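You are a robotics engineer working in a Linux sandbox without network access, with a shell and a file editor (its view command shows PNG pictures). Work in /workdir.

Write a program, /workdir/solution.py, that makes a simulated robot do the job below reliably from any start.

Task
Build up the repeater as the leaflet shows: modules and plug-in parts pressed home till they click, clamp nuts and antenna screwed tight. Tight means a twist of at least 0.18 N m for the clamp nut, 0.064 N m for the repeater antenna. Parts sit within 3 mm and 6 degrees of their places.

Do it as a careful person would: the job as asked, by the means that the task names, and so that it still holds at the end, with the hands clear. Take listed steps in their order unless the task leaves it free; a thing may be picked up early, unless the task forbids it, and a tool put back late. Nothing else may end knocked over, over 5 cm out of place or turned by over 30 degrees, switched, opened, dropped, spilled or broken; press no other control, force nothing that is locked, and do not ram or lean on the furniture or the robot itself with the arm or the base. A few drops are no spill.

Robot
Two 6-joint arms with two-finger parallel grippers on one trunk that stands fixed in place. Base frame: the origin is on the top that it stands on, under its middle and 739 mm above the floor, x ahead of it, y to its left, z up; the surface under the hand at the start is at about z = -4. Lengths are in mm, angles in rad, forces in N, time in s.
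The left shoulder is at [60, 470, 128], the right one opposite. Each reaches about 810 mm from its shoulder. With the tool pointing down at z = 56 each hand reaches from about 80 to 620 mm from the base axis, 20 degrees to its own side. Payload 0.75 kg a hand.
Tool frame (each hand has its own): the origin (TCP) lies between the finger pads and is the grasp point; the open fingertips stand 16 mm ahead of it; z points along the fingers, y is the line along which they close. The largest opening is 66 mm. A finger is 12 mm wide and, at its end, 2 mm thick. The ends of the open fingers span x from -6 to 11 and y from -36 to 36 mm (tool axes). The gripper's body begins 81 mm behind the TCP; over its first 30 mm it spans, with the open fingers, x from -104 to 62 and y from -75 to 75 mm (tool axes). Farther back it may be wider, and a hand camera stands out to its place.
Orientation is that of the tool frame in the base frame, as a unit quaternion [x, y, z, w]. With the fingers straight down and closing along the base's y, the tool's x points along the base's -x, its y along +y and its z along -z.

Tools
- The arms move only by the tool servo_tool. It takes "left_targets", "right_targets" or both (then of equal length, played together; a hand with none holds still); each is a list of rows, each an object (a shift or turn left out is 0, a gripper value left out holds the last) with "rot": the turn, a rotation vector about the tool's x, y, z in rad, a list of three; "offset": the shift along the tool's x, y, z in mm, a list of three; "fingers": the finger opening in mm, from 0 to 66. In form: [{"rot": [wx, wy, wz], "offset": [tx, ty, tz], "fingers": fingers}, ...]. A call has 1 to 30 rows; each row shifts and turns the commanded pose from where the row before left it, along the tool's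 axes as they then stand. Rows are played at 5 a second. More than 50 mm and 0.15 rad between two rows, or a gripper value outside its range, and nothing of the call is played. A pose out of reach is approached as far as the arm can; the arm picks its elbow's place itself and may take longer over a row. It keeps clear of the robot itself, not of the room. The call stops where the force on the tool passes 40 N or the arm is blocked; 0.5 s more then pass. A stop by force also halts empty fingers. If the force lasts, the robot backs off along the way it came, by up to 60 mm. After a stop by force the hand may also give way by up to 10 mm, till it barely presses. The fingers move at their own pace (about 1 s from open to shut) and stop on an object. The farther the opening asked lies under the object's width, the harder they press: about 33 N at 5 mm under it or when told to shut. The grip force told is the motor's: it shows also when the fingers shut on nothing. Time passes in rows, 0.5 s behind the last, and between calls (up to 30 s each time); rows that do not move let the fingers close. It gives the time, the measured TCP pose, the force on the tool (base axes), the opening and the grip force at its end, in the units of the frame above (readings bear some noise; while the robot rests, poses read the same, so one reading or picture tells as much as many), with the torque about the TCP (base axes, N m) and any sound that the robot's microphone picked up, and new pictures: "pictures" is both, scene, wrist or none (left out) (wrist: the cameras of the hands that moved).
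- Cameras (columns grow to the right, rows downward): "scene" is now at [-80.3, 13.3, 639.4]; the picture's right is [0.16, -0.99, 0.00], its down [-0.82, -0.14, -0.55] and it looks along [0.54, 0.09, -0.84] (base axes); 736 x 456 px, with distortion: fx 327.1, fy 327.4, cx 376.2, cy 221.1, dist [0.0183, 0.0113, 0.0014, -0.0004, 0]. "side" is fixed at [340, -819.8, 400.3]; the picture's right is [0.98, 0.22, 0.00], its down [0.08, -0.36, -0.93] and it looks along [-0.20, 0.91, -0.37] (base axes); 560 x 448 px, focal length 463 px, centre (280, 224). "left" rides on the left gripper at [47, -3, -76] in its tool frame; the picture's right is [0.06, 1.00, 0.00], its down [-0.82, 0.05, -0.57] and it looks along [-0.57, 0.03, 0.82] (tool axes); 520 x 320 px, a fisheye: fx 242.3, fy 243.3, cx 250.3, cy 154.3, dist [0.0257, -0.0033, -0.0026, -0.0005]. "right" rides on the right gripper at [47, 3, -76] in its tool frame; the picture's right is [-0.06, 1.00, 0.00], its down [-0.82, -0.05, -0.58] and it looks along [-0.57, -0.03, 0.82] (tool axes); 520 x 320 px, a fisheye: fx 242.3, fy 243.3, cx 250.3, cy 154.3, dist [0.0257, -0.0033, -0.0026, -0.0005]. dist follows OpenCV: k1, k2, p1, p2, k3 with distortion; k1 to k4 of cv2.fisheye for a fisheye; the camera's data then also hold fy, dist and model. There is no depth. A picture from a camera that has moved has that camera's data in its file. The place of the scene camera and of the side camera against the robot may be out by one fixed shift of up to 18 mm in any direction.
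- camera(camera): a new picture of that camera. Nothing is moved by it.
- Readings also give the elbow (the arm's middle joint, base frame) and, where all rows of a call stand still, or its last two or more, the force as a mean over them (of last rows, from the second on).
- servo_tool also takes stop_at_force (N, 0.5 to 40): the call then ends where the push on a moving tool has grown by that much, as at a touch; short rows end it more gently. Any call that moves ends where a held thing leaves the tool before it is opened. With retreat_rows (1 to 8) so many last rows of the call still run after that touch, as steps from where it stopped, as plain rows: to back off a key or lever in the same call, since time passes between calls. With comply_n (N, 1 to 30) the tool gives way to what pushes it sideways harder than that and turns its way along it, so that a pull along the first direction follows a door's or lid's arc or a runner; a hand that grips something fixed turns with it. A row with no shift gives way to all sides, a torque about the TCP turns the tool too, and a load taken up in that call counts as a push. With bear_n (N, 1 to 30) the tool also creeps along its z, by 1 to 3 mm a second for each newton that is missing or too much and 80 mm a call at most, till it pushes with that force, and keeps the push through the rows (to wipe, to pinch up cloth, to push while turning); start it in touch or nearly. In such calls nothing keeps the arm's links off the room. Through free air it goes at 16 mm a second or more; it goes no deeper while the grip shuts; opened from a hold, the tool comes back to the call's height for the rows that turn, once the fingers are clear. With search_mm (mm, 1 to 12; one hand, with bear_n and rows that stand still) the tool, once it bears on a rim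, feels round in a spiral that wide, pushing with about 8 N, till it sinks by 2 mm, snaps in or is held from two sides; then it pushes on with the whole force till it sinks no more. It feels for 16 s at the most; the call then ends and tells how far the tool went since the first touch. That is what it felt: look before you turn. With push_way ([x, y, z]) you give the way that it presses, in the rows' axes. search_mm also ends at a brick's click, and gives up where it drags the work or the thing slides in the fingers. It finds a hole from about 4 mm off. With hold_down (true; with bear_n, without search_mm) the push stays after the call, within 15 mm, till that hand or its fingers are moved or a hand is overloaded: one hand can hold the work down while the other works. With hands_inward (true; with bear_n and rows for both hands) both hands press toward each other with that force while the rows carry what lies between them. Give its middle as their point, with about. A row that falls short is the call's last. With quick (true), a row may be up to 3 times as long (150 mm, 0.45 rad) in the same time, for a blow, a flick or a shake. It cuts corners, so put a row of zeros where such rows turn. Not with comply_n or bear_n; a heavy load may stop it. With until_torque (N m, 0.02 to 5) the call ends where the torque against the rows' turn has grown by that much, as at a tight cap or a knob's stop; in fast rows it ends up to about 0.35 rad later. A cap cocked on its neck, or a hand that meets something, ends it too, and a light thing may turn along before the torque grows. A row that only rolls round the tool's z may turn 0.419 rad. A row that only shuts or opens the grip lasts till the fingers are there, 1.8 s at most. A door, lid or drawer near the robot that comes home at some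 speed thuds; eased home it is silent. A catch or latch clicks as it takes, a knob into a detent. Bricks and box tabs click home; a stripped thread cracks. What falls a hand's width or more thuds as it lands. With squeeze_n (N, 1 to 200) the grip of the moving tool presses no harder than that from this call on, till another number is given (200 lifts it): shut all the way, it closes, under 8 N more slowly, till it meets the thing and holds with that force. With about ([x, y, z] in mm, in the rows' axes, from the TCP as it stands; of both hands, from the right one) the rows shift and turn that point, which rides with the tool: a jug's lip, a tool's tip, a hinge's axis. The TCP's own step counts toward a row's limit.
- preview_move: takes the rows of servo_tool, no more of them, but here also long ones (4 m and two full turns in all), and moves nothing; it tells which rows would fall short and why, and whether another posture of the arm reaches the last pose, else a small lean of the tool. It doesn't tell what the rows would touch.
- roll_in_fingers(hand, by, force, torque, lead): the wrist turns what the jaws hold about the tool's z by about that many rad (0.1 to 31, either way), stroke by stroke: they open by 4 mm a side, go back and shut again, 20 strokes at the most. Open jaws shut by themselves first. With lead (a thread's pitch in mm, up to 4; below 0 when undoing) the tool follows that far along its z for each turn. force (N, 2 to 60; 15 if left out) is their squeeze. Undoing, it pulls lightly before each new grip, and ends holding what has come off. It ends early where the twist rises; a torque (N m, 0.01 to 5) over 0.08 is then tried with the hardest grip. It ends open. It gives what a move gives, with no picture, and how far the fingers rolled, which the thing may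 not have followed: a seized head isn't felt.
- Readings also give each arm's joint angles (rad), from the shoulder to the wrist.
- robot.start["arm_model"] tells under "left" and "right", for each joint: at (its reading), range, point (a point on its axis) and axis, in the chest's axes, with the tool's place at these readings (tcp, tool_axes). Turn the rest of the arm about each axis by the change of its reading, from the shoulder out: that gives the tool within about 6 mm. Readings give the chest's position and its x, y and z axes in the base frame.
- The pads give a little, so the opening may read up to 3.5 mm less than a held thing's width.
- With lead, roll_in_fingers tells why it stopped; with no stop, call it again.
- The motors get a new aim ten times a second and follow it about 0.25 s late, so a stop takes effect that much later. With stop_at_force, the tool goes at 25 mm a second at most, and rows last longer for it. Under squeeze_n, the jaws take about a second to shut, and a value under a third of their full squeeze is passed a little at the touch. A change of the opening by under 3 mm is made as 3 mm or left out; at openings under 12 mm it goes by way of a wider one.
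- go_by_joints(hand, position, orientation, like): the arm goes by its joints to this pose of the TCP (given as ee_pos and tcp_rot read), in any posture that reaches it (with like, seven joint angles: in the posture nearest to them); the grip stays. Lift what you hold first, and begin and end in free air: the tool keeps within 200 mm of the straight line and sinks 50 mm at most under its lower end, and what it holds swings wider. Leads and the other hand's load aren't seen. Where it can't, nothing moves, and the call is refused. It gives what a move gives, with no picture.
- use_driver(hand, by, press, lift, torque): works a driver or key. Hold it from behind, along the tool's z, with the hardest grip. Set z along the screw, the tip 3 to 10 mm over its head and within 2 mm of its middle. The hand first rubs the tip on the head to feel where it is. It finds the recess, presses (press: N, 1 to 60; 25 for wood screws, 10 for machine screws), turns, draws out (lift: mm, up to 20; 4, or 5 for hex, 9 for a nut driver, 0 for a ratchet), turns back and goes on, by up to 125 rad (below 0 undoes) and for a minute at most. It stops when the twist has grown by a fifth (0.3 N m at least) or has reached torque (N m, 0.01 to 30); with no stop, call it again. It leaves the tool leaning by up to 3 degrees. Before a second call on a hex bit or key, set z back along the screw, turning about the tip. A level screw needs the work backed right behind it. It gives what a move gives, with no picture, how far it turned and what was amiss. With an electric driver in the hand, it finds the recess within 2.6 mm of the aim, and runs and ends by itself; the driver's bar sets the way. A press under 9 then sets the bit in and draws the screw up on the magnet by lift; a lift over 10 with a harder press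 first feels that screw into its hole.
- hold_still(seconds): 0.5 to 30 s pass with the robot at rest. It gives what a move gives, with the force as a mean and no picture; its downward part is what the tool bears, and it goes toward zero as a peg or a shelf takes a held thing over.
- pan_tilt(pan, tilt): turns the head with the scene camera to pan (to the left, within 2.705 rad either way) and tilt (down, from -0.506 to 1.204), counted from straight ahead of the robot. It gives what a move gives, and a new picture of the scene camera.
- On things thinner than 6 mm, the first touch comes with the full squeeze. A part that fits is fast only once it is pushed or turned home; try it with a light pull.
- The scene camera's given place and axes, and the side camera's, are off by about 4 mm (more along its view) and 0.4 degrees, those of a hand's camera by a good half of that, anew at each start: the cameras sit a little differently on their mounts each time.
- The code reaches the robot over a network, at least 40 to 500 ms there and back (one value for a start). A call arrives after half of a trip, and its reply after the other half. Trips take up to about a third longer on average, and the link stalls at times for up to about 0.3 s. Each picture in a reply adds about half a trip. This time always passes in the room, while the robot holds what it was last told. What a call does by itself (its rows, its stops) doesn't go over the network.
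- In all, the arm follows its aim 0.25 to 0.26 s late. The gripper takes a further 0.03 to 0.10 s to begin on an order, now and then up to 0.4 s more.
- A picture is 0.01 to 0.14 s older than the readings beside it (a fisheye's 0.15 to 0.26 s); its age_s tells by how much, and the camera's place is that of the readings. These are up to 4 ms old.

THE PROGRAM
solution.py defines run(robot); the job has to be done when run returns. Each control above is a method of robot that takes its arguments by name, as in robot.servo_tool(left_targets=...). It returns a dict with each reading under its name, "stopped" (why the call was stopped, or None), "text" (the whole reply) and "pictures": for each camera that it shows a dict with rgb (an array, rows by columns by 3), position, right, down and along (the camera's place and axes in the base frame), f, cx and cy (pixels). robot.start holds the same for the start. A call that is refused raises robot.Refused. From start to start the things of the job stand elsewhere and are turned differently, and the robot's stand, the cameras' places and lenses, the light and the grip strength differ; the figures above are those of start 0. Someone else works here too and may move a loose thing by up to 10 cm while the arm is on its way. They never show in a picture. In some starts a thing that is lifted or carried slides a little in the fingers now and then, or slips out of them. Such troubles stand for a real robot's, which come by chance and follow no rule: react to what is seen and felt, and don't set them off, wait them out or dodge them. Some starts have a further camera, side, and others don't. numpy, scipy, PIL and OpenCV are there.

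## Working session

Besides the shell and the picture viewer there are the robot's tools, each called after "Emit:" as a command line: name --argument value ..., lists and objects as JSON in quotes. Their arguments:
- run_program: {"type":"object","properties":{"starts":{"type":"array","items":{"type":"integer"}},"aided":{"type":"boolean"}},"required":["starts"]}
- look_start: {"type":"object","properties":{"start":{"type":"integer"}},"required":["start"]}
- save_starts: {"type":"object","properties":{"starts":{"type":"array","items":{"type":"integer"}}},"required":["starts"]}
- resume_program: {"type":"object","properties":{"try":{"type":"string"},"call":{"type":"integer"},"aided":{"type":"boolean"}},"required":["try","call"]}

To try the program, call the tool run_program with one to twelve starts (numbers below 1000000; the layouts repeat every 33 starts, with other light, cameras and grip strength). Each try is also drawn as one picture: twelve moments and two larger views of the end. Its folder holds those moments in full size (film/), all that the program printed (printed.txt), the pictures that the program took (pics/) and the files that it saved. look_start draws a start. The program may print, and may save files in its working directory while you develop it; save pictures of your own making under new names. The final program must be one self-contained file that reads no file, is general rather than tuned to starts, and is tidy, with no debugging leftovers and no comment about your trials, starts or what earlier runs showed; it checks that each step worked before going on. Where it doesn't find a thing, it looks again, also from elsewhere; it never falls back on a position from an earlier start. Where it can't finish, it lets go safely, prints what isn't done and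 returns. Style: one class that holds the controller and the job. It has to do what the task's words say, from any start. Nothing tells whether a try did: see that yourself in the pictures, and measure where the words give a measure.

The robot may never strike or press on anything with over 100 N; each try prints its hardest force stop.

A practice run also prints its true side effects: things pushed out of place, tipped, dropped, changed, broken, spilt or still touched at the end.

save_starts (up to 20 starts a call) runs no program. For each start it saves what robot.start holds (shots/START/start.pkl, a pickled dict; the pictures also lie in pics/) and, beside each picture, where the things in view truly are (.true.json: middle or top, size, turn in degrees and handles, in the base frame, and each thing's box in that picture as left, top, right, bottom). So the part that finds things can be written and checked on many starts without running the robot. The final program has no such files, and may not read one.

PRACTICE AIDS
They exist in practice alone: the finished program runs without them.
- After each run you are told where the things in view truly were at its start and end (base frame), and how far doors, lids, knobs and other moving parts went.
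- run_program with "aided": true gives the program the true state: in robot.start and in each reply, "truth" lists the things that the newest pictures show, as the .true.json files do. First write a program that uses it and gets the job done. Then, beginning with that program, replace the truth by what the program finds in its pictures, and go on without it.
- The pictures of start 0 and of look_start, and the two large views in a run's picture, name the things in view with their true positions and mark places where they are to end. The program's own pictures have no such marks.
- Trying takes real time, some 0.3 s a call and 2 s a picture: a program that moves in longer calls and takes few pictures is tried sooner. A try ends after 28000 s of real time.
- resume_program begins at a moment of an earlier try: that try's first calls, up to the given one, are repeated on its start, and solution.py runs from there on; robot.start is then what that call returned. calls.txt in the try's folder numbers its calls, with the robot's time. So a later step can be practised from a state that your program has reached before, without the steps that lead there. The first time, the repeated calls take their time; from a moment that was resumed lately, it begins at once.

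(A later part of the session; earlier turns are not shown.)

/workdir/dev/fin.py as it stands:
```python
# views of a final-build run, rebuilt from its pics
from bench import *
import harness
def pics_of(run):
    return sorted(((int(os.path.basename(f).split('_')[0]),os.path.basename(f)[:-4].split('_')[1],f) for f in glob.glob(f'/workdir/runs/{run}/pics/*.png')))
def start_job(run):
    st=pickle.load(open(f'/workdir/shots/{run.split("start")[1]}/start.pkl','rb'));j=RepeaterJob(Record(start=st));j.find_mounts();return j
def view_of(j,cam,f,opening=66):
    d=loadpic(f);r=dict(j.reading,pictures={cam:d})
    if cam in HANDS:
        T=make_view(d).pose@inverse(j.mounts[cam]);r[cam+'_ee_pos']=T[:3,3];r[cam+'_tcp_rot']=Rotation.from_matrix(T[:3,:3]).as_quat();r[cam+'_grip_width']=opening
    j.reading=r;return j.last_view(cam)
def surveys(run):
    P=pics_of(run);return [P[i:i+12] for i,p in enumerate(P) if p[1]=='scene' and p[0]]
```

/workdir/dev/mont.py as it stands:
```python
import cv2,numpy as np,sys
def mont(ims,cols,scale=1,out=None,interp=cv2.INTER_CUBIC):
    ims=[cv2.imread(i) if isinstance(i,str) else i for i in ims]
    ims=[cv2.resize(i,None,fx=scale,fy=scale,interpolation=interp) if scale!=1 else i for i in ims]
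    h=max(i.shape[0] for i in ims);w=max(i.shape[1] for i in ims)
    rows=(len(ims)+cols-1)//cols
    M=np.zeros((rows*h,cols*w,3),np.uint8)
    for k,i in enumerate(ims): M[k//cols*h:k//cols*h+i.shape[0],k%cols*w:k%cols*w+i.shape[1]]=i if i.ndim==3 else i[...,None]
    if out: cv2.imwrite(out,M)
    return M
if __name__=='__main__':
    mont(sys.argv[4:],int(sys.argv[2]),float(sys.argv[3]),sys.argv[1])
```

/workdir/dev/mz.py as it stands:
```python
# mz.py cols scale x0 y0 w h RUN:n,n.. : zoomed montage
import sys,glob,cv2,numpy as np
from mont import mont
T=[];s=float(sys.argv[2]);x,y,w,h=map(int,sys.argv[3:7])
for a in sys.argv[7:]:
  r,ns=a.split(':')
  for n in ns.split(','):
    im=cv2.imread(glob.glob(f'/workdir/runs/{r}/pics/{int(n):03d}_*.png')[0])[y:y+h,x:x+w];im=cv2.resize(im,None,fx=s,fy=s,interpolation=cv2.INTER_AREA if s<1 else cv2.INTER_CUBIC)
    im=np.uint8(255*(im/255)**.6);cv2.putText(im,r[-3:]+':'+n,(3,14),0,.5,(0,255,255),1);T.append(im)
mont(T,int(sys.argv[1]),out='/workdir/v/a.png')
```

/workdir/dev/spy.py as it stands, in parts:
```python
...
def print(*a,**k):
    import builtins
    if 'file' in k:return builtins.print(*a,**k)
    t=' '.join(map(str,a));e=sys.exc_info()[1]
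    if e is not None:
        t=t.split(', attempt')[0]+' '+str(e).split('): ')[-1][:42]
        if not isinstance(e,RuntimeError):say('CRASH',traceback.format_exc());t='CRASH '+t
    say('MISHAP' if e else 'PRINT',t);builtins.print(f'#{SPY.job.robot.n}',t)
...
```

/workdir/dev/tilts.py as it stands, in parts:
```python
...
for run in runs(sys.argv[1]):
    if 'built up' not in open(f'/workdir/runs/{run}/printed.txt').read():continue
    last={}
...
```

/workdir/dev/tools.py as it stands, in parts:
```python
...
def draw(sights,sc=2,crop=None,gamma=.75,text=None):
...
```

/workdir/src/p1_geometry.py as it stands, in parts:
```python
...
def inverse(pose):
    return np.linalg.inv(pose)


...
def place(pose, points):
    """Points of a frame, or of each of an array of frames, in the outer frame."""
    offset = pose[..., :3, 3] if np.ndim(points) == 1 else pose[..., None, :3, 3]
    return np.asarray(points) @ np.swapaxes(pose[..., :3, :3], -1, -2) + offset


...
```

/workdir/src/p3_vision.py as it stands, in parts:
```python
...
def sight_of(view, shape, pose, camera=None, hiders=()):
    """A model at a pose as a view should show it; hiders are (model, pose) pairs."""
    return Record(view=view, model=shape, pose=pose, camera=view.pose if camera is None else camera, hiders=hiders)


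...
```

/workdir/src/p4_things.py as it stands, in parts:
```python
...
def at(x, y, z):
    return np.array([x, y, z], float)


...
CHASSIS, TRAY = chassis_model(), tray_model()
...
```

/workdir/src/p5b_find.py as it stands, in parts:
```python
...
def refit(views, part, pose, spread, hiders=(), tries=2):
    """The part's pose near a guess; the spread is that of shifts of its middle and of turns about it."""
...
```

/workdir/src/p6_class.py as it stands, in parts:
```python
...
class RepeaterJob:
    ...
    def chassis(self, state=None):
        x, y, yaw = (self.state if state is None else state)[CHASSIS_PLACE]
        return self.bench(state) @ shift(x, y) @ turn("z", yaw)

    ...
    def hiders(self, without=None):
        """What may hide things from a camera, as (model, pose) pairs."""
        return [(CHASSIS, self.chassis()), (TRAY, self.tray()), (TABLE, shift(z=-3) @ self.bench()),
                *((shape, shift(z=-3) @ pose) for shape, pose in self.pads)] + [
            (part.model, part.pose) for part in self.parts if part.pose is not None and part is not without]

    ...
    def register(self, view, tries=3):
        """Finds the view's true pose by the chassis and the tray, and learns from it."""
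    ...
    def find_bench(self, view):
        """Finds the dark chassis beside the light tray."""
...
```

View /workdir/v/a.png

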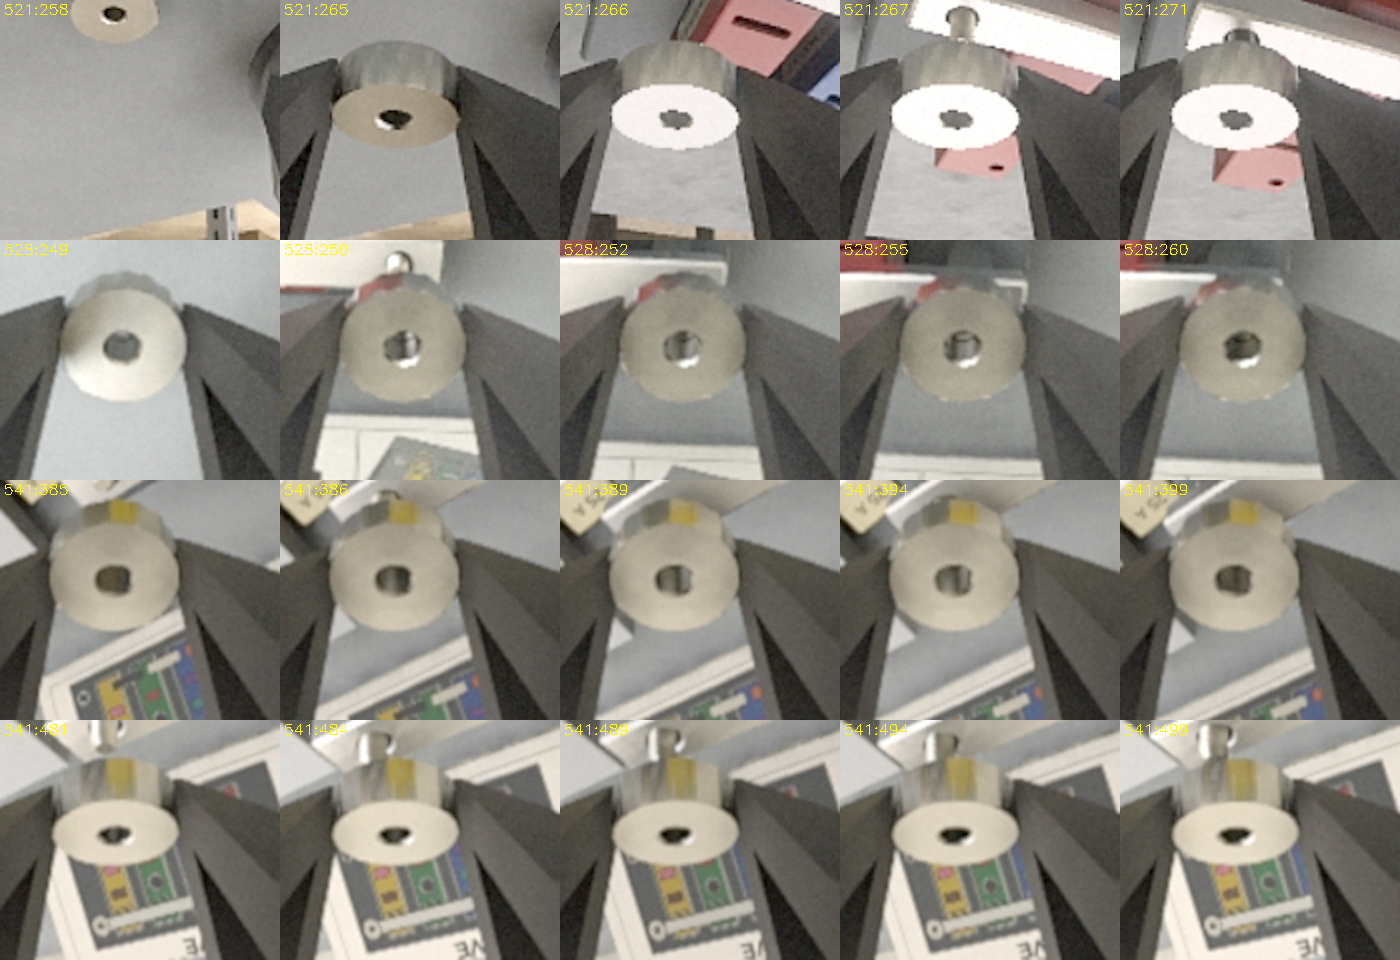

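```bash
cd /workdir/runs && grep -H "nut" 03[3-9]_*/printed.txt 04*_*/printed.txt | sed 's/\/printed.txt//; s/_start/ /' | cut -c1-100; sed -n 1163,1345p ../solution.py
```

```text
033 304:#276 Not done: control module, transmitter module, clamp bar, left clamp nut, right clamp nu
033 318:#236 left clamp nut the fingers did not close on it
033 318:#254 left clamp nut the held thing left the tool; the commande
036 369:#217 left clamp nut the force on the tool passed its limit at 
036 395:#307 right clamp nut it does not stand in its seat
037 398:#308 right clamp nut the held thing left the tool; the commande
037 410:#296 right clamp nut the fingers are blocked
037 410:#306 right clamp nut the fingers are blocked
038 432:#375 right clamp nut the fingers did not close on it
038 432:#376 right clamp nut the held thing left the tool; the commande
039 470:right clamp nut, attempt 1: stopped in row 2 (left hand): the held thing left the tool; the 
040 474:left clamp nut, attempt 1: it hangs by its edge
040 484:Not done: power module, receiver module, control module, transmitter module, clamp bar, left
043 488:left clamp nut, attempt 1: the fingers did not close on it
043 489:left clamp nut, attempt 1: it does not stand in its seat
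043 490:right clamp nut, attempt 1: stopped in row 12 (right hand): the held thing left the tool; th
043 494:left clamp nut, attempt 1: no free way for the arm
043 494:left clamp nut, attempt 2: no free way for the arm
043 517:right clamp nut, attempt 1: stopped in row 5 (right hand): the force on the tool passed its 
044 494:#213 left clamp nut no free way for the arm
044 494:#214 left clamp nut no free way for the arm
046 509:right clamp nut, attempt 1: the fingers are blocked
046 509:right clamp nut, attempt 2: the fingers did not close on it
046 510:right clamp nut, attempt 1: it hangs by its edge
046 510:right clamp nut, attempt 2: it hangs by its edge
046 510:right clamp nut, attempt 3: it hangs by its edge
046 510:right clamp nut, attempt 4: it hangs by its edge
046 510:right clamp nut, attempt 5: it does not go in
046 510:right clamp nut, attempt 6: it hangs by its edge
046 510:right clamp nut, attempt 7: it does not go in
046 510:right clamp nut, attempt 8: it hangs by its edge
046 510:Not done: right clamp nut, orange link, white link, black link, rear fuse, front fuse, teal 
046 514:right clamp nut, attempt 1: stopped in row 7 (left hand): the held thing left the tool; the 
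048 520:right clamp nut, attempt 1: the fingers did not close on it
048 521:left clamp nut, attempt 1: it does not stand in its seat
048 523:right clamp nut, attempt 1: it does not go in
048 524:right clamp nut, attempt 1: the fingers did not close on it
048 528:left clamp nut, attempt 1: it does not stand in its seat
048 528:right clamp nut, attempt 1: it is not where it was
048 528:right clamp nut, attempt 2: stopped in row 5 (right hand): the force on the tool passed its 
048 529:right clamp nut, attempt 1: stopped in row 7 (right hand): the held thing left the tool; the
048 543:left clamp nut, attempt 1: it hangs by its edge
049 535:right clamp nut, attempt 1: it does not go in
049 541:right clamp nut, attempt 1: it does not go in
049 541:right clamp nut, attempt 2: it does not go in
049 541:right clamp nut, attempt 3: it does not stand in its seat
class RepeaterJob:
    """Drives the robot and builds the repeater."""

    def __init__(self, robot):
        self.robot, self.reading = robot, robot.start
        self.state, self.doubt = np.zeros(len(FIRST_DOUBT)), np.diag(FIRST_DOUBT ** 2)
        self.aims = dict.fromkeys(HANDS)
        self.senses = {hand: np.zeros(6) for hand in HANDS}
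        self.push, self.clicked, self.jolted = 0.0, False, set()
        self.goals, self.mounts, self.dice = {}, {}, np.random.default_rng(0)
        self.parts, self.pads = kit(), []
        self.held = self.grip = self.busy = None
        self.grips, self.shares = [], []

    # ------------------------------------------------------------ where things are

    def read_pose(self, hand):
        return pose_of(self.reading[f"{hand}_ee_pos"], Rotation.from_quat(self.reading[f"{hand}_tcp_rot"]).as_matrix())

    def joints(self, hand):
        return joints_for(hand, self.read_pose(hand)) + self.state[ZEROS[hand]]

    def tool(self, hand):
        return tool_at(hand, self.joints(hand))

    def opening(self, hand):
        return self.reading[f"{hand}_grip_width"]

    def bench(self, state=None):
        x, y, z, yaw = (self.state if state is None else state)[BENCH_PLACE]
        return shift(x, y, z) @ turn("z", yaw)

    def chassis(self, state=None):
        x, y, yaw = (self.state if state is None else state)[CHASSIS_PLACE]
        return self.bench(state) @ shift(x, y) @ turn("z", yaw)

    def tray(self, state=None):
        x, y, yaw = (self.state if state is None else state)[TRAY_PLACE]
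        return self.bench(state) @ shift(*TRAY_AT + (x, y, 0)) @ turn("z", yaw) @ shift(*-TRAY_AT)

    def bodies(self, without=None):
        """Everything that stands in the way, as (model, pose) pairs."""
        # An arm's base is as far ahead of its given place as the tool is of its reading.
        leads = [(tool_at(hand, PARKED + self.state[ZEROS[hand]]) - tool_at(hand, PARKED))[0, 3] for hand in HANDS]
        bench, bases = self.bench(), [(shape, shift(lead) @ pose) for (shape, pose), lead in zip(ARM_BASES, np.repeat(leads, 2))]
        fixed = [(TABLE, bench), (TRAY, self.tray()), (ROOM, bench), (OTHER_KIT, bench), (CHASSIS, self.chassis()),
                 (LEAFLET, bench @ LEAFLET_AT), (STAND, np.eye(4)), *bases, *self.pads]
        return fixed + [(part.model, part.pose) for part in self.parts
                        if part.pose is not None and part is not without and part is not self.held]

    def hiders(self, without=None):
        """What may hide things from a camera, as (model, pose) pairs."""
        return [(CHASSIS, self.chassis()), (TRAY, self.tray()), (TABLE, shift(z=-3) @ self.bench()),
                *((shape, shift(z=-3) @ pose) for shape, pose in self.pads)] + [
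            (part.model, part.pose) for part in self.parts if part.pose is not None and part is not without]

    def own_room(self, hand, joints, width):
        """How much nearer to the arm's base the robot, which goes by its readings, would let the hand come."""
        tools = tool_at(hand, joints - self.state[ZEROS[hand]])
        return clearance(balls_at(tools, np.r_[HAND_BALLS, finger_balls(width)]), ARM_BASES, 40.0) - 10

    def room_at(self, hand, joints, width, bodies):
        """How much room the arm has at each of these joint angles; less than none where it would pick another posture."""
        upper, fore, tool = arm_frames(hand, joints)
        balls = [balls_at(tool, np.r_[HAND_BALLS, finger_balls(width)]), balls_at(fore, FOREARM_BALLS),
                 balls_at(upper, UPPER_ARM_BALLS)]
        if self.held:
            balls.append(balls_at(tool @ self.grip, self.held.balls))
        room = np.minimum(clearance(np.concatenate(balls, -2), bodies), self.own_room(hand, joints, width))
        return np.where(abs(joints_for(hand, tool) - joints).max(-1) < 0.01, room, -99)

    # ------------------------------------------------------------ moving

    def play(self, hand, path, fingers=None, push=0.0, **options):
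        """Moves along true joint angles, one row each, and ends pushing down with about this force."""
        if self.aims[hand] is None:
            self.take_aim(hand)
        rows = []
        for goal, self.push in zip(path, np.linspace(self.push, push, len(path) + 1)[1:]):
            self.senses[hand] = np.clip(self.senses[hand] + (goal - self.goals[hand]) / 0.0007, -1, 1)
            self.goals[hand] = goal
            for pose in between(self.aims[hand], self.aim_for(hand, goal), 49, 0.148):
                step = step_of(inverse(self.aims[hand]) @ pose)
                if norm(step[:3]) < 0.6 and norm(step[3:]) < 0.006:
                    rows.append({})
                else:
                    rows.append({"offset": step[:3].tolist(), "rot": step[3:].tolist()})
                    self.aims[hand] = pose
        if fingers is not None:
            rows[0]["fingers"] = float(fingers)
        chunks = np.array_split(rows, (len(rows) + 29) // 30)
        for chunk in chunks:
            extra = options if chunk is chunks[-1] else {**options, "pictures": "none"}
            self.command("servo_tool", **{f"{hand}_targets": list(chunk)}, **extra)
            if self.reading["stopped"]:
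                raise RuntimeError(self.reading["stopped"])
            if "out of reach" in self.reading["text"]:
                self.jolted.add(hand)
                if norm(self.lag(hand) * LEVER) > 10 + push:
                    self.take_aim(hand)
                    raise RuntimeError("out of reach")

    def command(self, control, **arguments):
        """Calls a control and keeps its reply. After a stop the commanded poses are the measured ones."""
        self.reading = getattr(self.robot, control)(**arguments)
        sounds = " ".join(line for line in self.reading["text"].splitlines() if "heard" in line)
        self.clicked = (self.clicked or "snap" in sounds or "click" in sounds) and "pop" not in sounds
        if self.reading["stopped"]:
            self.push, self.jolted = 0.0, set(HANDS)
            for hand in HANDS:
                self.aims[hand], self.goals[hand] = self.read_pose(hand), self.joints(hand)

    def aim_for(self, hand, goal):
        """The pose to command so that the joints, with their sag and friction, come to the goal."""
        sag = sag_of(hand, goal, self.push)
        trail = (FRICTION + FRICTION_SHARE * abs(sag)) * self.senses[hand]
        return tool_at(hand, goal - self.state[ZEROS[hand]] - sag + trail)

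    def take_aim(self, hand):
        """Sets the commanded pose, from which rows count, to a known one."""
        self.goals[hand], self.senses[hand] = self.joints(hand), np.zeros(6)
        aim = self.aims[hand] = self.aim_for(hand, self.goals[hand])
        self.jolted.discard(hand)
        self.command("go_by_joints", hand=hand, position=aim[:3, 3].tolist(), like=list(self.reading[f"{hand}_joint angles"]),
                     orientation=Rotation.from_matrix(aim[:3, :3]).as_quat().tolist())

    def lag(self, hand):
        """The step from the tool's goal to where it is."""
        return difference(self.tool(hand), tool_at(hand, self.goals[hand]))

    def trim(self, hand):
        """Learns from where a move through free air ended."""
        lag = self.lag(hand)
        self.aims[hand] = nudged(self.aims[hand], lag * np.clip(norm(lag * LEVER) / 7, 0.3, 0.9))
        if norm(lag * LEVER) > 9:
            self.jolted.add(hand)

    def settle(self, hand):
        """Brings the tool nearer to its goal, from a little above it, if it has come to rest off it."""
        goal = tool_at(hand, self.goals[hand])
        for _ in range(2):
            if 2.5 < norm(self.lag(hand)[:3]) < 10:
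                above = shift(z=7 + max(self.lag(hand)[2], 0)) @ goal
                self.glide(hand, shift(z=8) @ above, 5)
                self.glide(hand, above, 2, 2)
                self.trim(hand)
                self.glide(hand, goal, 1.5, 2)
        if norm(self.lag(hand)[:3]) > 5:
            raise RuntimeError("the fingers are blocked")

    def route(self, hand, goal, widths, margin=15):
        """The shortest path of joint angles to the goal that is free at each of these openings of the fingers.

        Away from its ends it keeps a margin, or a smaller one if there is no other way.
        """
        if joint_room(goal) < -0.1:
            raise RuntimeError("out of reach")
        tools, bodies = tool_at(hand, np.array([self.joints(hand), goal])), self.bodies()
        ends = joints_for(hand, tools)
        rooms = {width: self.room_at(hand, ends, width, bodies) for width in np.rint(widths)}

        def free(start, end):
            dense = np.linspace(start, end, 2 * len(joint_path(start, end)) + 1)
            away = norm(tool_at(hand, dense)[:, None, :3, 3] - tools[:, :3, 3])
            needs = {width: np.minimum((room - 1.5 + margin * away / 100).min(1), margin) for width, room in rooms.items()}
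            return all((self.room_at(hand, dense, width, bodies) >= need).all() for width, need in needs.items())

        scatter = self.dice.random((3, 150, 6))
        near = ends[0] + scatter[0] * (goal - ends[0]) + scatter[1] - 0.5 + scatter[2, :, :1] * (0, -0.7, 0, 0, 0, 0)
        near = np.vstack([joints_for(hand, shift(z=z) @ tools) for z in (40, 90, 160)] + [PARKED, near])
        near = np.clip(near, JOINTS_LOW, JOINTS_HIGH)
        stops = np.r_[ends, near[self.room_at(hand, near, max(widths), bodies) > 8]]
        lengths, tested = rows_for(stops[:, None] - stops) + 3, set()
        for _ in range(400):
            before, way = csgraph.dijkstra(lengths, indices=1, return_predecessors=True)[1], [0]
            if before[0] < 0:
                break
            while way[-1] != 1:
                way.append(before[way[-1]])
            legs = list(zip(way, way[1:]))
            blocked = [(a, b) for a, b in legs if (a, b) not in tested and not free(stops[a], stops[b])]
            if not blocked:
                return np.vstack([[*joint_path(stops[a], stops[b]), stops[b]] for a, b in legs])
```

```bash
cd /workdir/dev && python mz.py 3 0.9 0 0 520 320 049_start541:221,371,383,385,460,480,484,571,585,595,604,625; sed -n 1345,1480p ../solution.py
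```

```text
                return np.vstack([[*joint_path(stops[a], stops[b]), stops[b]] for a, b in legs])
            tested.update(legs)
            for a, b in blocked:
                lengths[a, b] = lengths[b, a] = 0
        if margin > 3:
            return self.route(hand, goal, widths, margin - 4)
        raise RuntimeError("no free way for the arm")

    def travel(self, hand, goal, **options):
        """Takes a hand to these joint angles, after the other one has made room."""
        if self.busy != hand:
            self.park()
        self.busy = hand
        if hand in self.jolted:
            self.take_aim(hand)
        widths = self.opening(hand), options.get("fingers", self.opening(hand))
        path = np.r_[self.route(hand, goal, widths), [goal]]
        # The fingers wait till they have room to move.
        wait = np.argmax(self.room_at(hand, path, widths[1], self.bodies()) > 2) * ("fingers" in options)
        if wait:
            self.play(hand, path[:wait])
        self.play(hand, path[wait:], **options)
        self.trim(hand)

    def glide(self, hand, pose, stride=12, rests=0, **options):
        """Moves the tool straight to a pose, by the stride in each row."""
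        path = joints_for(hand, between(tool_at(hand, self.goals[hand]), pose, stride))
        if joint_room(path).min() < -0.1:
            raise RuntimeError("out of reach")
        self.play(hand, [*path] + [path[-1]] * rests, **options)

    def relax(self, hand, push=0.0, goal=None, **options):
        """Lets the arm rest without strain where it is, or at joint angles nearby."""
        self.goals[hand], self.senses[hand] = self.joints(hand) if goal is None else goal, np.zeros(6)
        self.play(hand, [self.goals[hand]] * 2, push=push, **options)

    def fingers(self, hand, width, **options):
        self.command("servo_tool", **{f"{hand}_targets": [{"fingers": float(width)}, {}]}, **options)

    # ------------------------------------------------------------ seeing

    def camera_of(self, view, state, jitter=np.zeros(6)):
        """The true pose of a view's camera by a calibration."""
        if view.hand is None:
            return nudged(view.given, jitter)
        tool = tool_at(view.hand, view.joints + state[ZEROS[view.hand]] + jitter)
        return tool @ nudged(self.mounts[view.hand], state[MOUNTS[view.hand]])

    def last_view(self, camera):
        """The view of the last reply, with the robot's own parts marked as not clear."""
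        view = make_view(self.reading["pictures"][camera])
        view.hand, view.given = camera if camera in HANDS else None, view.pose
        if view.hand:
            view.joints = joints_for(camera, self.read_pose(camera))
            view.pose = self.camera_of(view, self.state)
            if self.held:
                self.held.pose = self.tool(camera) @ self.grip
            corners = place(inverse(view.pose) @ self.tool(camera), finger_corners(self.opening(camera), FINGER[:, 0]))
            cover(view, np.concatenate([corners[:, 1:], corners[:, :-1]], 2).reshape(-1, 8, 3), 3)
        return view

    def register(self, view, tries=3):
        """Finds the view's true pose by the chassis and the tray, and learns from it."""
        size = len(self.state)
        self.doubt = self.doubt + np.diag(DRIFT ** 2)
        jitter = (0.0008 + 0.08 * stretch(view.joints), 0.0008) if view.hand else (7, 0.007)
        root = np.diag(np.r_[np.zeros(size), np.repeat(jitter, 3)])
        root[:size, :size] = np.linalg.cholesky(self.doubt)
        hiders = self.hiders()
        modules = [(part, self.hiders(part)) for part in self.parts if part.seated and part.kind == "module"]

        def sights_at(x):
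            state = self.state + x[:size]
            camera, chassis = self.camera_of(view, state, x[size:]), self.chassis(state)
            return [sight_of(view, CHASSIS, chassis, camera, hiders[1:]),
                    sight_of(view, TRAY, self.tray(state), camera, hiders[:1] + hiders[2:]),
                    *(sight_of(view, part.model, chassis @ part.seat, camera, others) for part, others in modules)]

        result = fit(sights_at, root, tries)
        for own, sights in ((CHASSIS_PLACE, np.arange(len(modules) + 2) != 1), (TRAY_PLACE, [1])):
            if view.hand and result.found[sights].sum() < 0.5 * result.sought[sights].sum() - 5:
                shoved = fit(sights_at, np.c_[root, np.eye(len(root))[:, own] * SHOVE], tries)
                result = shoved if shoved.share > result.share + 0.1 else result
        good = result.share > 0.55 and result.found.sum() > 40
        if good:
            tray, self.state, self.doubt = self.tray(), self.state + result.x[:size], result.cov[:size, :size]
            view.pose = self.camera_of(view, self.state, result.x[size:])
            for part in self.parts:
                if part.seated:
                    part.pose = self.chassis() @ part.seat
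                elif is_over(part, TRAY, tray):
                    part.pose = self.tray() @ inverse(tray) @ part.pose
        return good

    def find_mounts(self):
        """Finds where each hand's camera sits by the fingers in its first picture."""
        for hand in HANDS:
            view = make_view(self.reading["pictures"][hand])
            self.mounts[hand] = inverse(self.read_pose(hand)) @ view.pose
            fingers, own = fingers_model(self.opening(hand)), MOUNTS[hand]
            result, mount = max(((fit(lambda x: [sight_of(view, fingers, np.eye(4), nudged(mount, x))], FIRST_DOUBT[own], 4), mount)
                                 for mount in self.mounts[hand] @ shift(z=np.arange(-9, 13, 3))),
                                key=lambda pair: pair[0].share - 0.004 * pair[0].strain ** 2)
            if result.share > 0.6:
                self.mounts[hand], self.state[own], self.doubt[own, own] = mount, result.x, result.cov

    def find_bench(self, view):
        """Finds the dark chassis beside the light tray."""
        x, y = np.meshgrid(np.arange(-160, 441, 4), np.arange(-120, 121, 4))
        pattern = np.float32((abs(x - TRAY_AT[0]) < 120) & (abs(y - TRAY_AT[1]) < 105)) - 0.4 * ((abs(x) < 135) & (abs(y) < 75))
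        xs, ys, guesses = np.arange(-700, 900, 4), np.arange(0, 760, 4), []
        for yaw in np.arange(-120, -59, 3) * DEG:
            frame = shift(z=20) @ turn("z", yaw)
            scores = cv2.matchTemplate(plan_of(view, frame, xs, ys)[0].mean(2), np.float32(pattern), cv2.TM_CCOEFF_NORMED)
            guesses += [(scores[j, i], *place(frame, at(xs[i] + 160, ys[j] + 120, -25)), yaw)
                        for j, i in np.argwhere(scores == ndimage.maximum_filter(scores, 15))]
        for _, *self.state[BENCH_PLACE] in sorted(guesses, reverse=True)[:25]:
            if self.register(view, 6):
                return True
        self.state[BENCH_PLACE] = 0
        return False

    def park(self):
        """Takes the arms out of the way."""
        for hand in HANDS:
            if hand not in self.goals:
                start = self.joints(hand)
                raised = start - (0, 0.2, 0, 0, 0, 0)
                self.play(hand, np.r_[joint_path(start, raised), joint_path(raised, PARKED)], fingers=OPEN)
        if self.busy:
            self.travel(self.busy, PARKED, fingers=OPEN)
            self.busy = None

    def look_at(self, hands, point, distance, side=EZ, bearing=None, without=None):
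        """Takes a picture of a point, from as near to the given side as an arm can; None if none can."""
        yaw, pitch, roll, farther = (a.ravel() for a in np.meshgrid(
```

View /workdir/v/a.png

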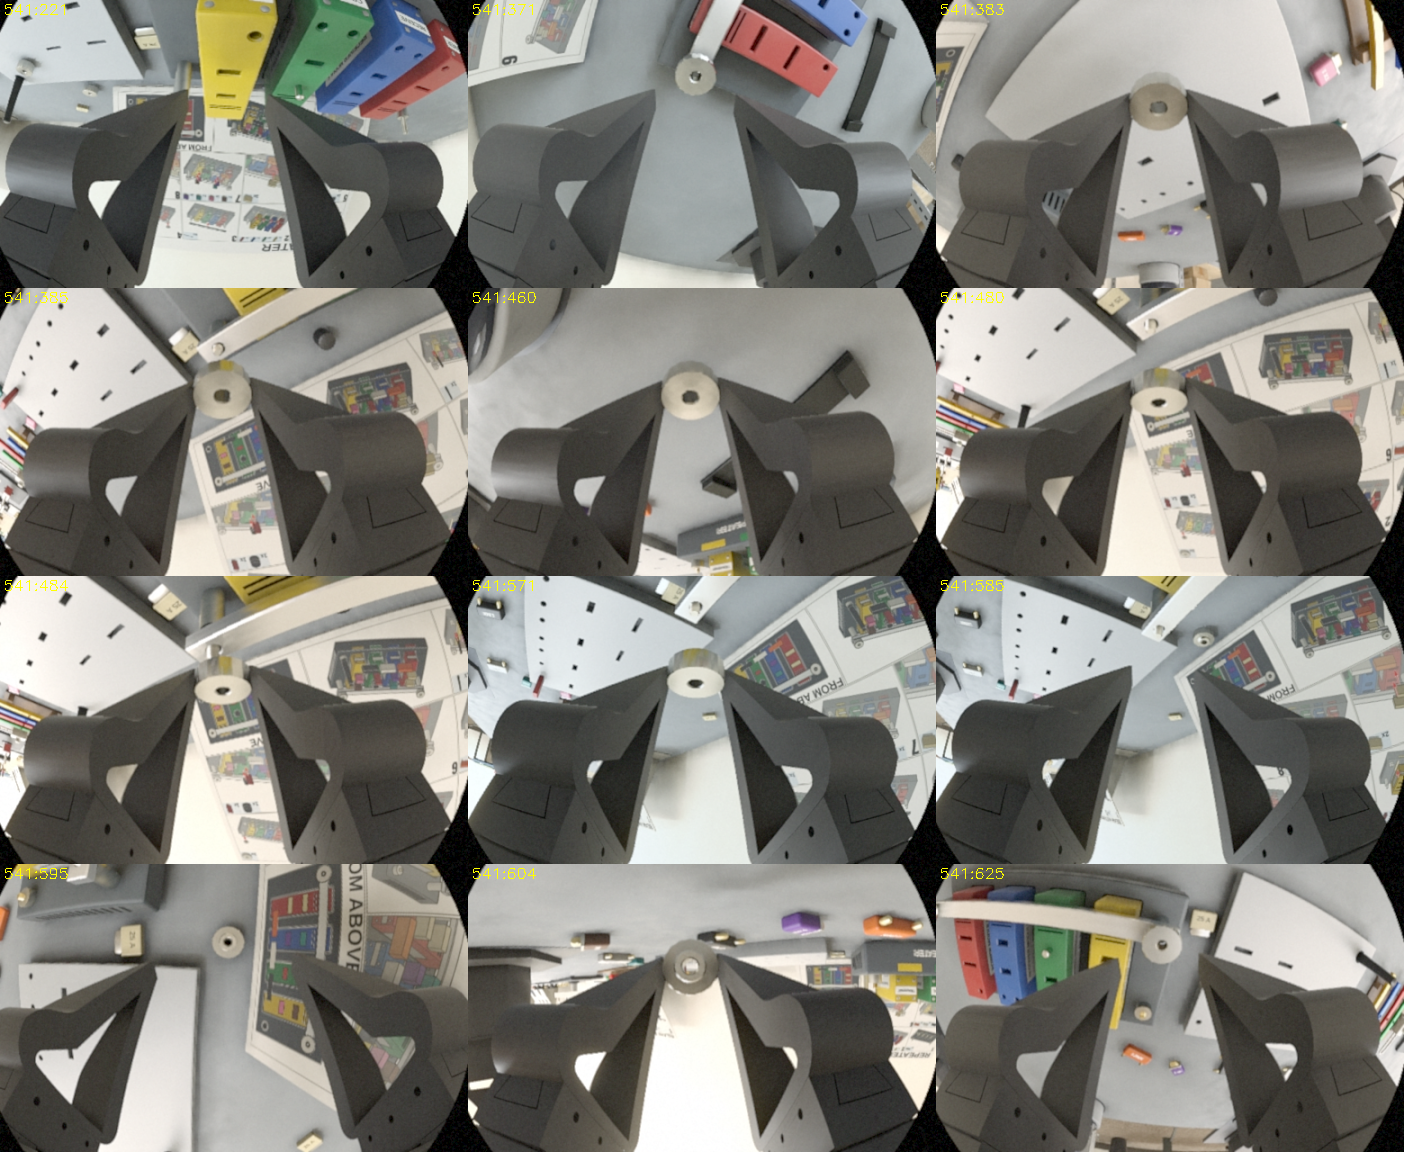

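Emit:
save_starts --starts '[521,523,528,535,541]'

```text
shots/521: start.pkl, pics/000_scene.true.json, pics/000_right.true.json, pics/000_left.true.json, pics/000_side.true.json
shots/523: start.pkl, pics/000_scene.true.json, pics/000_right.true.json, pics/000_left.true.json, pics/000_side.true.json
shots/528: start.pkl, pics/000_scene.true.json, pics/000_right.true.json, pics/000_left.true.json, pics/000_side.true.json
shots/535: start.pkl, pics/000_scene.true.json, pics/000_right.true.json, pics/000_left.true.json, pics/000_side.true.json
shots/541: start.pkl, pics/000_scene.true.json, pics/000_right.true.json, pics/000_left.true.json, pics/000_side.true.json
```

```bash
cd /workdir && diff final_046.py final_048.py; cat dev/bench.py dev/harness.py dev/tools.py dev/u5.py; sed -n 613,645p solution.py; sed -n 1140,1160p solution.py
```

```text
727c727
<         ruled_out=[], misses=0, presses=0)
---
>         ruled_out=[], blocked=[], misses=0, presses=0)
1710a1711,1712
>         for spot in part.blocked[-2:]:
>             merit[norm((feet - spot)[:, :2]) < 100] = -np.inf
1864a1867
>         """Sets the held part down. The spot counts as blocked unless the part gets there."""
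1868a1872
>         part.blocked.append(place(pose, part.middle))
1871a1876
>         part.blocked.pop()
2069,2070c2074,2075
<     def press(self, part):
<         """Presses a part that stands in its seat home with the shut fingertips."""
---
>     def push_on(self, part, x, hardest):
>         """Pushes with the shut fingertips on the top of a part in its seat; gives how far above its place that stays."""
2072c2077
<         touch = self.plan_touch(part, seat, place(seat, min(part.top, 60) * EZ))
---
>         touch = self.plan_touch(part, seat, place(seat, at(x, 0, min(part.top, 60))))
2077c2082
<         height = self.push_home(touch.hand, touch.pose, 6, 50)
---
>         height = self.push_home(touch.hand, touch.pose, 6, hardest)
2078a2084,2096
>         return height
> 
>     def check_ends(self, bar):
>         """Feels whether both ends of the bar have gone down over their studs."""
>         left, right = (self.push_on(bar, BAYS[paint], 7) for paint in ("red", "yellow"))
>         if max(left, right) > 9:
>             slope = (left - right) / (BAYS["yellow"] - BAYS["red"])
>             bar.pose = self.chassis() @ bar.seat @ shift(z=(left + right) / 2) @ turn("y", slope)
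>             raise RuntimeError("it rests on top of a stud")
> 
>     def press(self, part):
>         """Presses a part that stands in its seat home."""
>         height = self.push_on(part, 0, 50)
2217c2235,2236
<             if not self.in_seat(part):
---
>             # Pictures don't tell for sure whether the bar is down, so it is laid anew at each attempt.
>             if part.kind == "bar" or not self.in_seat(part):
2221c2240,2242
<         elif part.kind != "bar" and not self.clicked:
---
>         elif part.kind == "bar":
>             self.check_ends(part)
>         elif not self.clicked:
from harness import *
import re,glob
def job_of(d):
    j=RepeaterJob(Record(start=None));j.state=np.r_[d['state'],0,0,0][:34]
    for p,(T,s) in zip(j.parts,d['parts']):p.pose,p.seated=T,s
    return j
def truths(run):
    f=f'/tmp/tr_{run}.pkl'
    if not os.path.exists(f):pickle.dump([r.get('truth') for _,_,r in readlog(run) if 'refused' not in r],open(f,'wb'))
    return pickle.load(open(f,'rb'))
def true_at(TR,n,name,back=1):
    w=name.split();out={}
    for T in TR[max(n+1-back,0):n+1]:
        for t in T or []:
            if w[-1] in t['name'] and (w[0] in t['name'] or w[-1]=='fuse'):out[tuple(t['centre'])]=t
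    return list(out.values())
def runs(pat):return sorted(os.path.basename(f) for p in pat.split(',') for f in glob.glob(f'/workdir/runs/{p}*'))
def job_at(run,n=None):
    ns=sorted(int(os.path.basename(f)[:-4]) for f in glob.glob(f'/workdir/runs/{run}/snap/*'));n=ns[-1] if n is None else max(k for k in ns if k<=n)
    j=RepeaterJob(Record(start=[r for _,_,r in readlog(run) if 'refused' not in r][n]));restore(j,f'{run}/snap/{n}.pkl');return j
def named(j,name):return [p for p in j.parts if name in p.name][0]
_J=[]
def quick_job(d):
    if not _J:_J.append(RepeaterJob(Record(start=None)))
    j=_J[0];j.state=np.r_[d['state'],0,0,0][:34];j.held=None
    for p,(T,s) in zip(j.parts,d['parts']):p.pose,p.seated=T,s
    return j
import os,sys
os.environ.setdefault('OPENBLAS_NUM_THREADS','1');sys.path.insert(0,'/workdir/dev')
import build
_f=f'/tmp/built_{os.getpid()%7}.py';open(_f,'w').write(build.text())
exec(compile(build.text(),_f,'exec'))
exec(compile(open('/workdir/dev/tools.py').read(),'/workdir/dev/tools.py','exec'))
# dev helpers; needs the names of the solution in the same namespace
import pickle,json,time,sys,os,traceback
sys.path.insert(0,'/workdir/dev')
from mont import mont
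np.set_printoptions(precision=2,suppress=True,linewidth=200)
U=np.array([1,1,1,57.3,57.3,57.3])
def loadpic(path):
    d=json.load(open(path.replace('.png','.json'))); d['rgb']=cv2.imread(path)[...,::-1].copy(); return d
def draw(sights,sc=2,crop=None,gamma=.75,text=None):
    v=sights[0].view;im=(255*(np.clip(v.rgb[...,::-1],0,255)/255)**gamma).astype(np.uint8)
    im=cv2.resize(im,None,fx=sc,fy=sc,interpolation=cv2.INTER_CUBIC);allp=[]
    for s in sights:
        l=outline(s)
        if not len(l.pixels):continue
        g,c=find_edges(v,l,np.full(len(l.pixels),2.5));allp.append(l.pixels)
        for p,gg,cc in zip(l.pixels,g,c):
            q=((p+.5)*sc-.5)*4
            cv2.circle(im,(int(q[0]),int(q[1])),4,(0,255,0) if cc>.5 and abs(gg)<1.2 else (0,255,255) if cc>.5 else (0,0,255),-1,cv2.LINE_AA,2)
    if crop:
        c=(allp[0].mean(0)*sc).astype(int) if allp else np.array(im.shape[1::-1])//2
        w,h=(crop,crop) if np.isscalar(crop) else crop
        x=int(np.clip(c[0]-w//2,0,max(im.shape[1]-w,0)));y=int(np.clip(c[1]-h//2,0,max(im.shape[0]-h,0)));im=im[y:y+h,x:x+w].copy()
    if text: cv2.putText(im,text,(4,14),0,.45,(0,0,0),3);cv2.putText(im,text,(4,14),0,.45,(255,255,255),1)
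    return im
def truth(s):
    return json.load(open(f'/workdir/shots/{s}/pics/000_scene.true.json'))['things']
class Rec:
    """logs every call and reply (pictures as png bytes)"""
    def __init__(s,robot):
        s.r=robot;s.start=robot.start;s.Refused=robot.Refused;s.f=open('log.pkl','wb');s.n=0;s.last=robot.start;s.put('start',{},robot.start)
        s.out=open('dbg.txt','w');s.truth=robot.start.get('truth')
    def say(s,*a):
        print(f"#{s.n} {s.last['time_s']:.0f}",*a,file=s.out,flush=True)
    def put(s,name,kw,r):
        r=dict(r);r['pictures']={c:dict(p,rgb=cv2.imencode('.png',np.asarray(p['rgb'],np.uint8))[1]) for c,p in (r.get('pictures') or {}).items()}
        pickle.dump((name,kw,r),s.f);s.f.flush()
    def __getattr__(s,name):
        def f(**kw):
            try:r=getattr(s.r,name)(**kw)
            except s.r.Refused as e:
                s.say('REFUSED',name,e);s.put(name,kw,{'refused':str(e)});raise
            s.n+=1;s.last=r if 'time_s' in r else s.last;s.put(name,kw,r)
            if r.get('pictures'):s.truth=r.get('truth')
            ex=[l for l in r['text'].split('\n') if l.strip() and not l.startswith(('time_s','left_','right_','chest','head pan','left joints allow','right joints allow','stops so far'))]
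            if ex or r['stopped']:s.say(f"   {name}:",str(r['stopped'])[:60],'|',' / '.join(ex)[:500])
            return r
        return f
def readlog(run):
    f=open(f'/workdir/runs/{run}/log.pkl','rb');L=[]
    while True:
        try:n,kw,r=pickle.load(f)
        except EOFError:return L
        L.append((n,kw,r))
def pic(r,c):
    return dict(r['pictures'][c],rgb=cv2.imdecode(r['pictures'][c]['rgb'],1))
def slim(v):
    return dict(vars(v),rgb=cv2.imencode('.png',np.clip(v.rgb+.5,0,255).astype(np.uint8))[1],clear=cv2.imencode('.png',v.clear.astype(np.uint8))[1],slopes={})
def fat(d):
    v=Record(**{'leniency':.5 if d.get('lenient') else .3,**d})
    if v.rgb.ndim<3:v.rgb=cv2.imdecode(v.rgb,1);v.clear=cv2.imdecode(v.clear,0)>0
    v.clear=v.clear.copy();v.rgb=v.rgb.astype(np.float32);v.slopes={};return balanced(v) if vars(v).pop('soft',1) is None else v
def readspy(run):
    f=open(f'/workdir/runs/{run}/spy.pkl','rb');L=[]
    while True:
        try:L.append(pickle.load(f))
        except EOFError:return L
def restore(j,path):
    d=pickle.load(open('/workdir/runs/'+path,'rb'))
    for p,q,h in zip(j.parts,d.pop('parts'),d.pop('held')):
        vars(p).update(q)
        if h:j.held=p
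    vars(j).update(d)
    if len(j.state)<34:j.state=np.r_[j.state,0,0,0];j.doubt=np.pad(j.doubt,(0,3))+np.diag(np.r_[np.zeros(31),1e-2,1e-2,1e-6])
# u5.py RUN first: chains (approach,lift,...) : antenna landing numbers of a final-build run
from fin import *
from mont import mont
np.set_printoptions(precision=1,suppress=True)
run=sys.argv[1];j=start_job(run);P=pics_of(run);S=surveys(run)[0]
for n,cam,f in S:
    v=view_of(j,cam,f);j.find_bench(v) if cam=='scene' else j.register(v)
for p in j.parts[:-1]:p.seated=True;p.pose=j.chassis()@p.seat
a=j.parts[-1];spans=[tuple(map(int,s.split('-'))) for s in sys.argv[2:]];T=[]
for n,cam,f in P:
    if spans[0][0]-70<n<spans[0][0] and cam in HANDS:j.register(view_of(j,cam,f,12))
for lo,hi in spans:
    first=True
    for n,cam,f in P:
        if not lo<=n<=hi:continue
        j.held=None;v=view_of(j,cam,f,11);tool=j.tool(cam)
        if first:
            G=[inverse(g) for g in a.grasps.poses if (tool@inverse(g))[2,2]>.9]
            r=max((refit([v],a,tool@g,np.kron(np.eye(2),tool[:3,:3])*[2,.6,2,.012,.04,.012]) for g in G),key=lambda r:r.share)
            j.grip=inverse(tool)@r.pose;j.grips,j.shares=[j.grip],[.72];first=False
        j.held=a;m=j.landing(a,cam,9);ax=m.seat[:3,:3].T@tool[:3,1];ax=np.array([[ax[1],-ax[0]],ax[:2]])
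        print(n,ax@m.miss[:2],'h %.1f tool %.1f'%(m.miss[2],(tool-m.seat)[2,3]),'%.2f'%j.shares[-1],'IN'*bool(m.entered),end=' | ')
    print()
def at(x, y, z):
    return np.array([x, y, z], float)


BAYS = {"red": -78, "blue": -26, "green": 26, "yellow": 78}
BAY_FLOOR, CHASSIS_TOP, MODULE_TOP, STUD_TOP = 12.0, 40.0, 72.0, 88.3
POST_X, POST_Y, BAR_REST = 116.0, 46.0, 12.0
SOCKET = at(117.8, -50.1, 50.5)
TRAY_AT = at(300, 10, 18)


def chassis_model():
    pieces = [solid((-136, y - 7, 0), (136, y + 7, CHASSIS_TOP - 0.6)) for y in (-68.5, 67.5)]
    ribs = np.r_[-136, np.add.outer(list(BAYS.values()), (-16.8, 16.8)).ravel(), 136]
    pieces += [solid((a, -75, 0), (b, 75, CHASSIS_TOP - 0.6)) for a, b in ribs.reshape(-1, 2)]
    for paint, x in BAYS.items():
        pieces += [oblong(at(x, -0.9, CHASSIS_TOP - 0.5), 33.7, 122.1, "dark"), oblong(at(x, 0, 13), 8.5, 60.5, "light"),
                   oblong(at(x, -75.6, 32.5), 32.4, 9.1, paint, up=EZ)]
    for x in (-POST_X, POST_X):
        pieces += [disc(at(x, POST_Y, MODULE_TOP + 0.3), 14.1, "light"),
                   solid((x - 6, POST_Y - 6, 0), (x + 6, POST_Y + 6, MODULE_TOP)),
                   solid((x - 2.3, POST_Y - 2.3, 0), (x + 2.3, POST_Y + 2.3, STUD_TOP))]
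    return model(*pieces, disc(SOCKET, 18.2, "light"), solid(SOCKET - (8, 8, 12), SOCKET + (8, 8, 0)),
                 solid(SOCKET - (2.5, 2.5, 0), SOCKET + (2.5, 2.5, 9)), solid((-136, -75, 0), (136, 75, BAY_FLOOR - 0.5)))


def tray_model():
    pieces = [oblong(TRAY_AT, 240, 209.8, "light"), solid(TRAY_AT - (120, 105, 18), TRAY_AT + (120, 105, 0))]
    pieces += [disc(TRAY_AT + (x + dx, -80.1, 0), 6.7, "dark") for x in (-90, -30, 30) for dx in (-17, 17)]
    pieces += [oblong(TRAY_AT + (x, -27, 0), 14.1, 7, "dark") for x in (-90, -30, 30, 90)]
    return model(*pieces, *(oblong(TRAY_AT + (x, 26, 0), 22.2, 5, "dark") for x in (-90, -30)))



# ---------------------------------------------------------------- the job

# What the pictures calibrate: the joints' zeros, the cameras' mounts and the places of bench, chassis and tray.
ZEROS = {"left": slice(0, 6), "right": slice(6, 12)}
MOUNTS = {"left": slice(12, 18), "right": slice(18, 24)}
BENCH_PLACE, CHASSIS_PLACE, TRAY_PLACE = slice(24, 28), slice(28, 31), slice(31, 34)
FIRST_DOUBT = np.r_[[0.012, 0.012, 0.012, 0.035, 0.035, 0.035] * 2, [2, 2, 2, 0.004, 0.004, 0.004] * 2,
                    12, 12, 6, 0.04, 7, 7, 0.03, 0.1, 0.1, 0.001]
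DRIFT = np.r_[[0.0003] * 12, [0.03, 0.03, 0.03, 0.0001, 0.0001, 0.0001] * 2,
              0.02, 0.02, 0.02, 0, 0.15, 0.15, 0.001, 0.1, 0.1, 0.0005]
SHOVE = np.array([12, 12, 0.06])
OPEN, PICK_GAPE, SEAT_GAPE = 66.0, 12.0, 3.0
REGRASP, ATTEMPTS, UNCLEAR = 4.0, 8, 0.4
LEVER = np.array([1, 1, 1, 150, 150, 150])
# How far below the rim of its seat a part is aimed as it lands, and with what push.
LANDINGS = {**dict.fromkeys(PLUGS, (6, 7)), "module": (6, 1), "bar": (6, 1), "nut": (2, 1), "antenna": (7, 2)}
TORQUES, PITCH, STROKE = {"nut": 0.18, "antenna": 0.064}, 1.0, 5.3
# Points of the bench that each hand looks at in a survey, and its bearing in degrees.
OUTLOOKS = {"right": [(330, -150, 0), (150, 30, 180), (300, 160, 120), (390, 240, 40), (420, 10, 90)],
            "left": [(60, -150, 0), (20, 80, 180), (-60, 0, -90), (-150, -140, -90), (-280, 80, -60), (-450, 0, 0)]}
```

```bash
cd /workdir/dev && cat > n1.py <<'EOF'
# n1.py RUN seated_from lo hi show,.. : replay registers; where is the bar by the picture against the reckoned seat
from fin import *
np.set_printoptions(precision=1,suppress=True)
run=sys.argv[1];n0,lo,hi=map(int,sys.argv[2:5]);show=list(map(int,sys.argv[5].split(',')))
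j=start_job(run);P=pics_of(run);S=surveys(run)[0];T=[]
f0=harness.fit;L={}
def fit_(*a,**k):L['r']=f0(*a,**k);return L['r']
harness.fit=fit_
bar=j.parts[4]
for n,cam,f in P:
    if n<S[0][0] or n>hi or S[-1][0]<n<n0:continue
    if cam=='scene':
        if n==S[0][0]:j.find_bench(view_of(j,cam,f))
        continue
    if n>=n0:
        for p in j.parts[:4+(n>=lo)]:p.seated=True;p.pose=j.chassis()@p.seat
    v=view_of(j,cam,f,66 if n<n0 else 25);ok=j.register(v);r=L['r']
    if n in show:
        seat=j.chassis()@bar.seat;rr=refit([v],bar,seat,[3,3,.6,.003,.003,.01],j.hiders(bar))
        print(n,cam[0],ok,r.shares.round(1),r.sought.round(),j.state[28:31]*[1,1,57],'bar %.2f/%d'%(rr.share,rr.sought.sum()),[place(inverse(seat)@rr.pose,at(x,0,10))-(x,0,10) for x in(-116,116)])
        T.append(draw([sight_of(v,bar.model,seat),sight_of(v,CHASSIS,j.chassis(),hiders=j.hiders()[1:])]+[sight_of(v,p.model,p.pose,hiders=j.hiders(p)) for p in j.parts[:4]],2,text=str(n))[:330,200:900])
mont(T,2,out='/workdir/v/a.png')
EOF
python n1.py 049_start541 221 275 625 221,247,256,300,371,385,386,480,484,571,575,625
```

```text
221 l True [0.8 0.9 0.9 0.9 0.6 0.1] [  9.  68.  61. 146. 117.  98.] [-0.4  0.5  0.1] bar 0.11/19 [array([-0. ,  2.2,  0.1]), array([-0. ,  3.2,  0.4])]
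247 l False [0.1 0.4 0.  0.6 0.7 0.4] [ 25.  50.   0. 116.  98.  35.] [-0.9  0.8 -0.2] bar 0.37/27 [array([0.1, 7.4, 0.1]), array([0.1, 5.2, 0. ])]
256 l True [0.1 0.7 0.  0.8 0.7 0.6] [  9.  50.   0. 116.  90.  33.] [-1.1  1.4 -0.1] bar 0.88/25 [array([ 0.2, -0.1, -0. ]), array([ 0.2, -0.7,  0. ])]
300 l True [0.  0.8 0.9 0.9 0.7 0.8] [ 0. 50. 62. 21. 19. 16.] [-1.   1.4 -0.3] bar 0.79/40 [array([-0.5,  0.5,  0.2]), array([-0.5,  0.5,  0.2])]
371 l True [0.  0.  0.9 0.8 0.  0. ] [ 0.  0. 95. 33.  0.  0.] [-0.9  1.4 -0.3] bar 0.49/18 [array([-5.4, -0.1,  0.2]), array([-5.4, -0.3,  0.1])]
385 r True [0.  1.  0.  0.  0.  0.9] [  0. 106.   0.   0.   0.  21.] [-0.7  1.  -0.4] bar 0.79/17 [array([0.9, 0.4, 0.1]), array([0.9, 0.1, 0.2])]
386 r True [0.  1.  0.  0.  0.  0.8] [  0. 105.   0.   0.   0.  27.] [-0.6  0.9 -0.3] bar 0.68/19 [array([0.9, 0.5, 0.2]), array([0.9, 0.1, 0.3])]
480 r True [0. 1. 0. 0. 0. 0.] [ 0. 96.  0.  0.  0.  0.] [-0.4  1.   0.3] bar 0.84/12 [array([0.7, 0.9, 0.1]), array([0.7, 1.2, 0.1])]
484 r True [0.  1.  0.  0.  0.  0.7] [ 0. 74.  0.  0.  0. 19.] [-0.6  1.3  0.4] bar 0.77/18 [array([0.6, 1.2, 0.3]), array([ 0.6, -0.1,  0.4])]
571 l True [0.  0.9 0.  0.  0.  0. ] [  0. 107.   0.   0.   0.   0.] [-1.   1.2  0.2] bar 0.90/10 [array([0.5, 0.1, 0.1]), array([0.5, 0.1, 0.1])]
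575 l True [0.  0.9 0.  0.  0.  0.7] [  0. 101.   0.   0.   0.   6.] [-1.2  1.2  0.2] bar 0.49/16 [array([-0.4,  0.8,  0.2]), array([-0.4,  0.1,  0.3])]
625 r True [0.9 0.9 0.9 0.9 0.9 0.8] [12. 58. 73. 70. 51. 27.] [-0.1  0.7  0.3] bar 0.74/37 [array([1.5, 0.2, 0.2]), array([1.5, 0.2, 0.3])]
```

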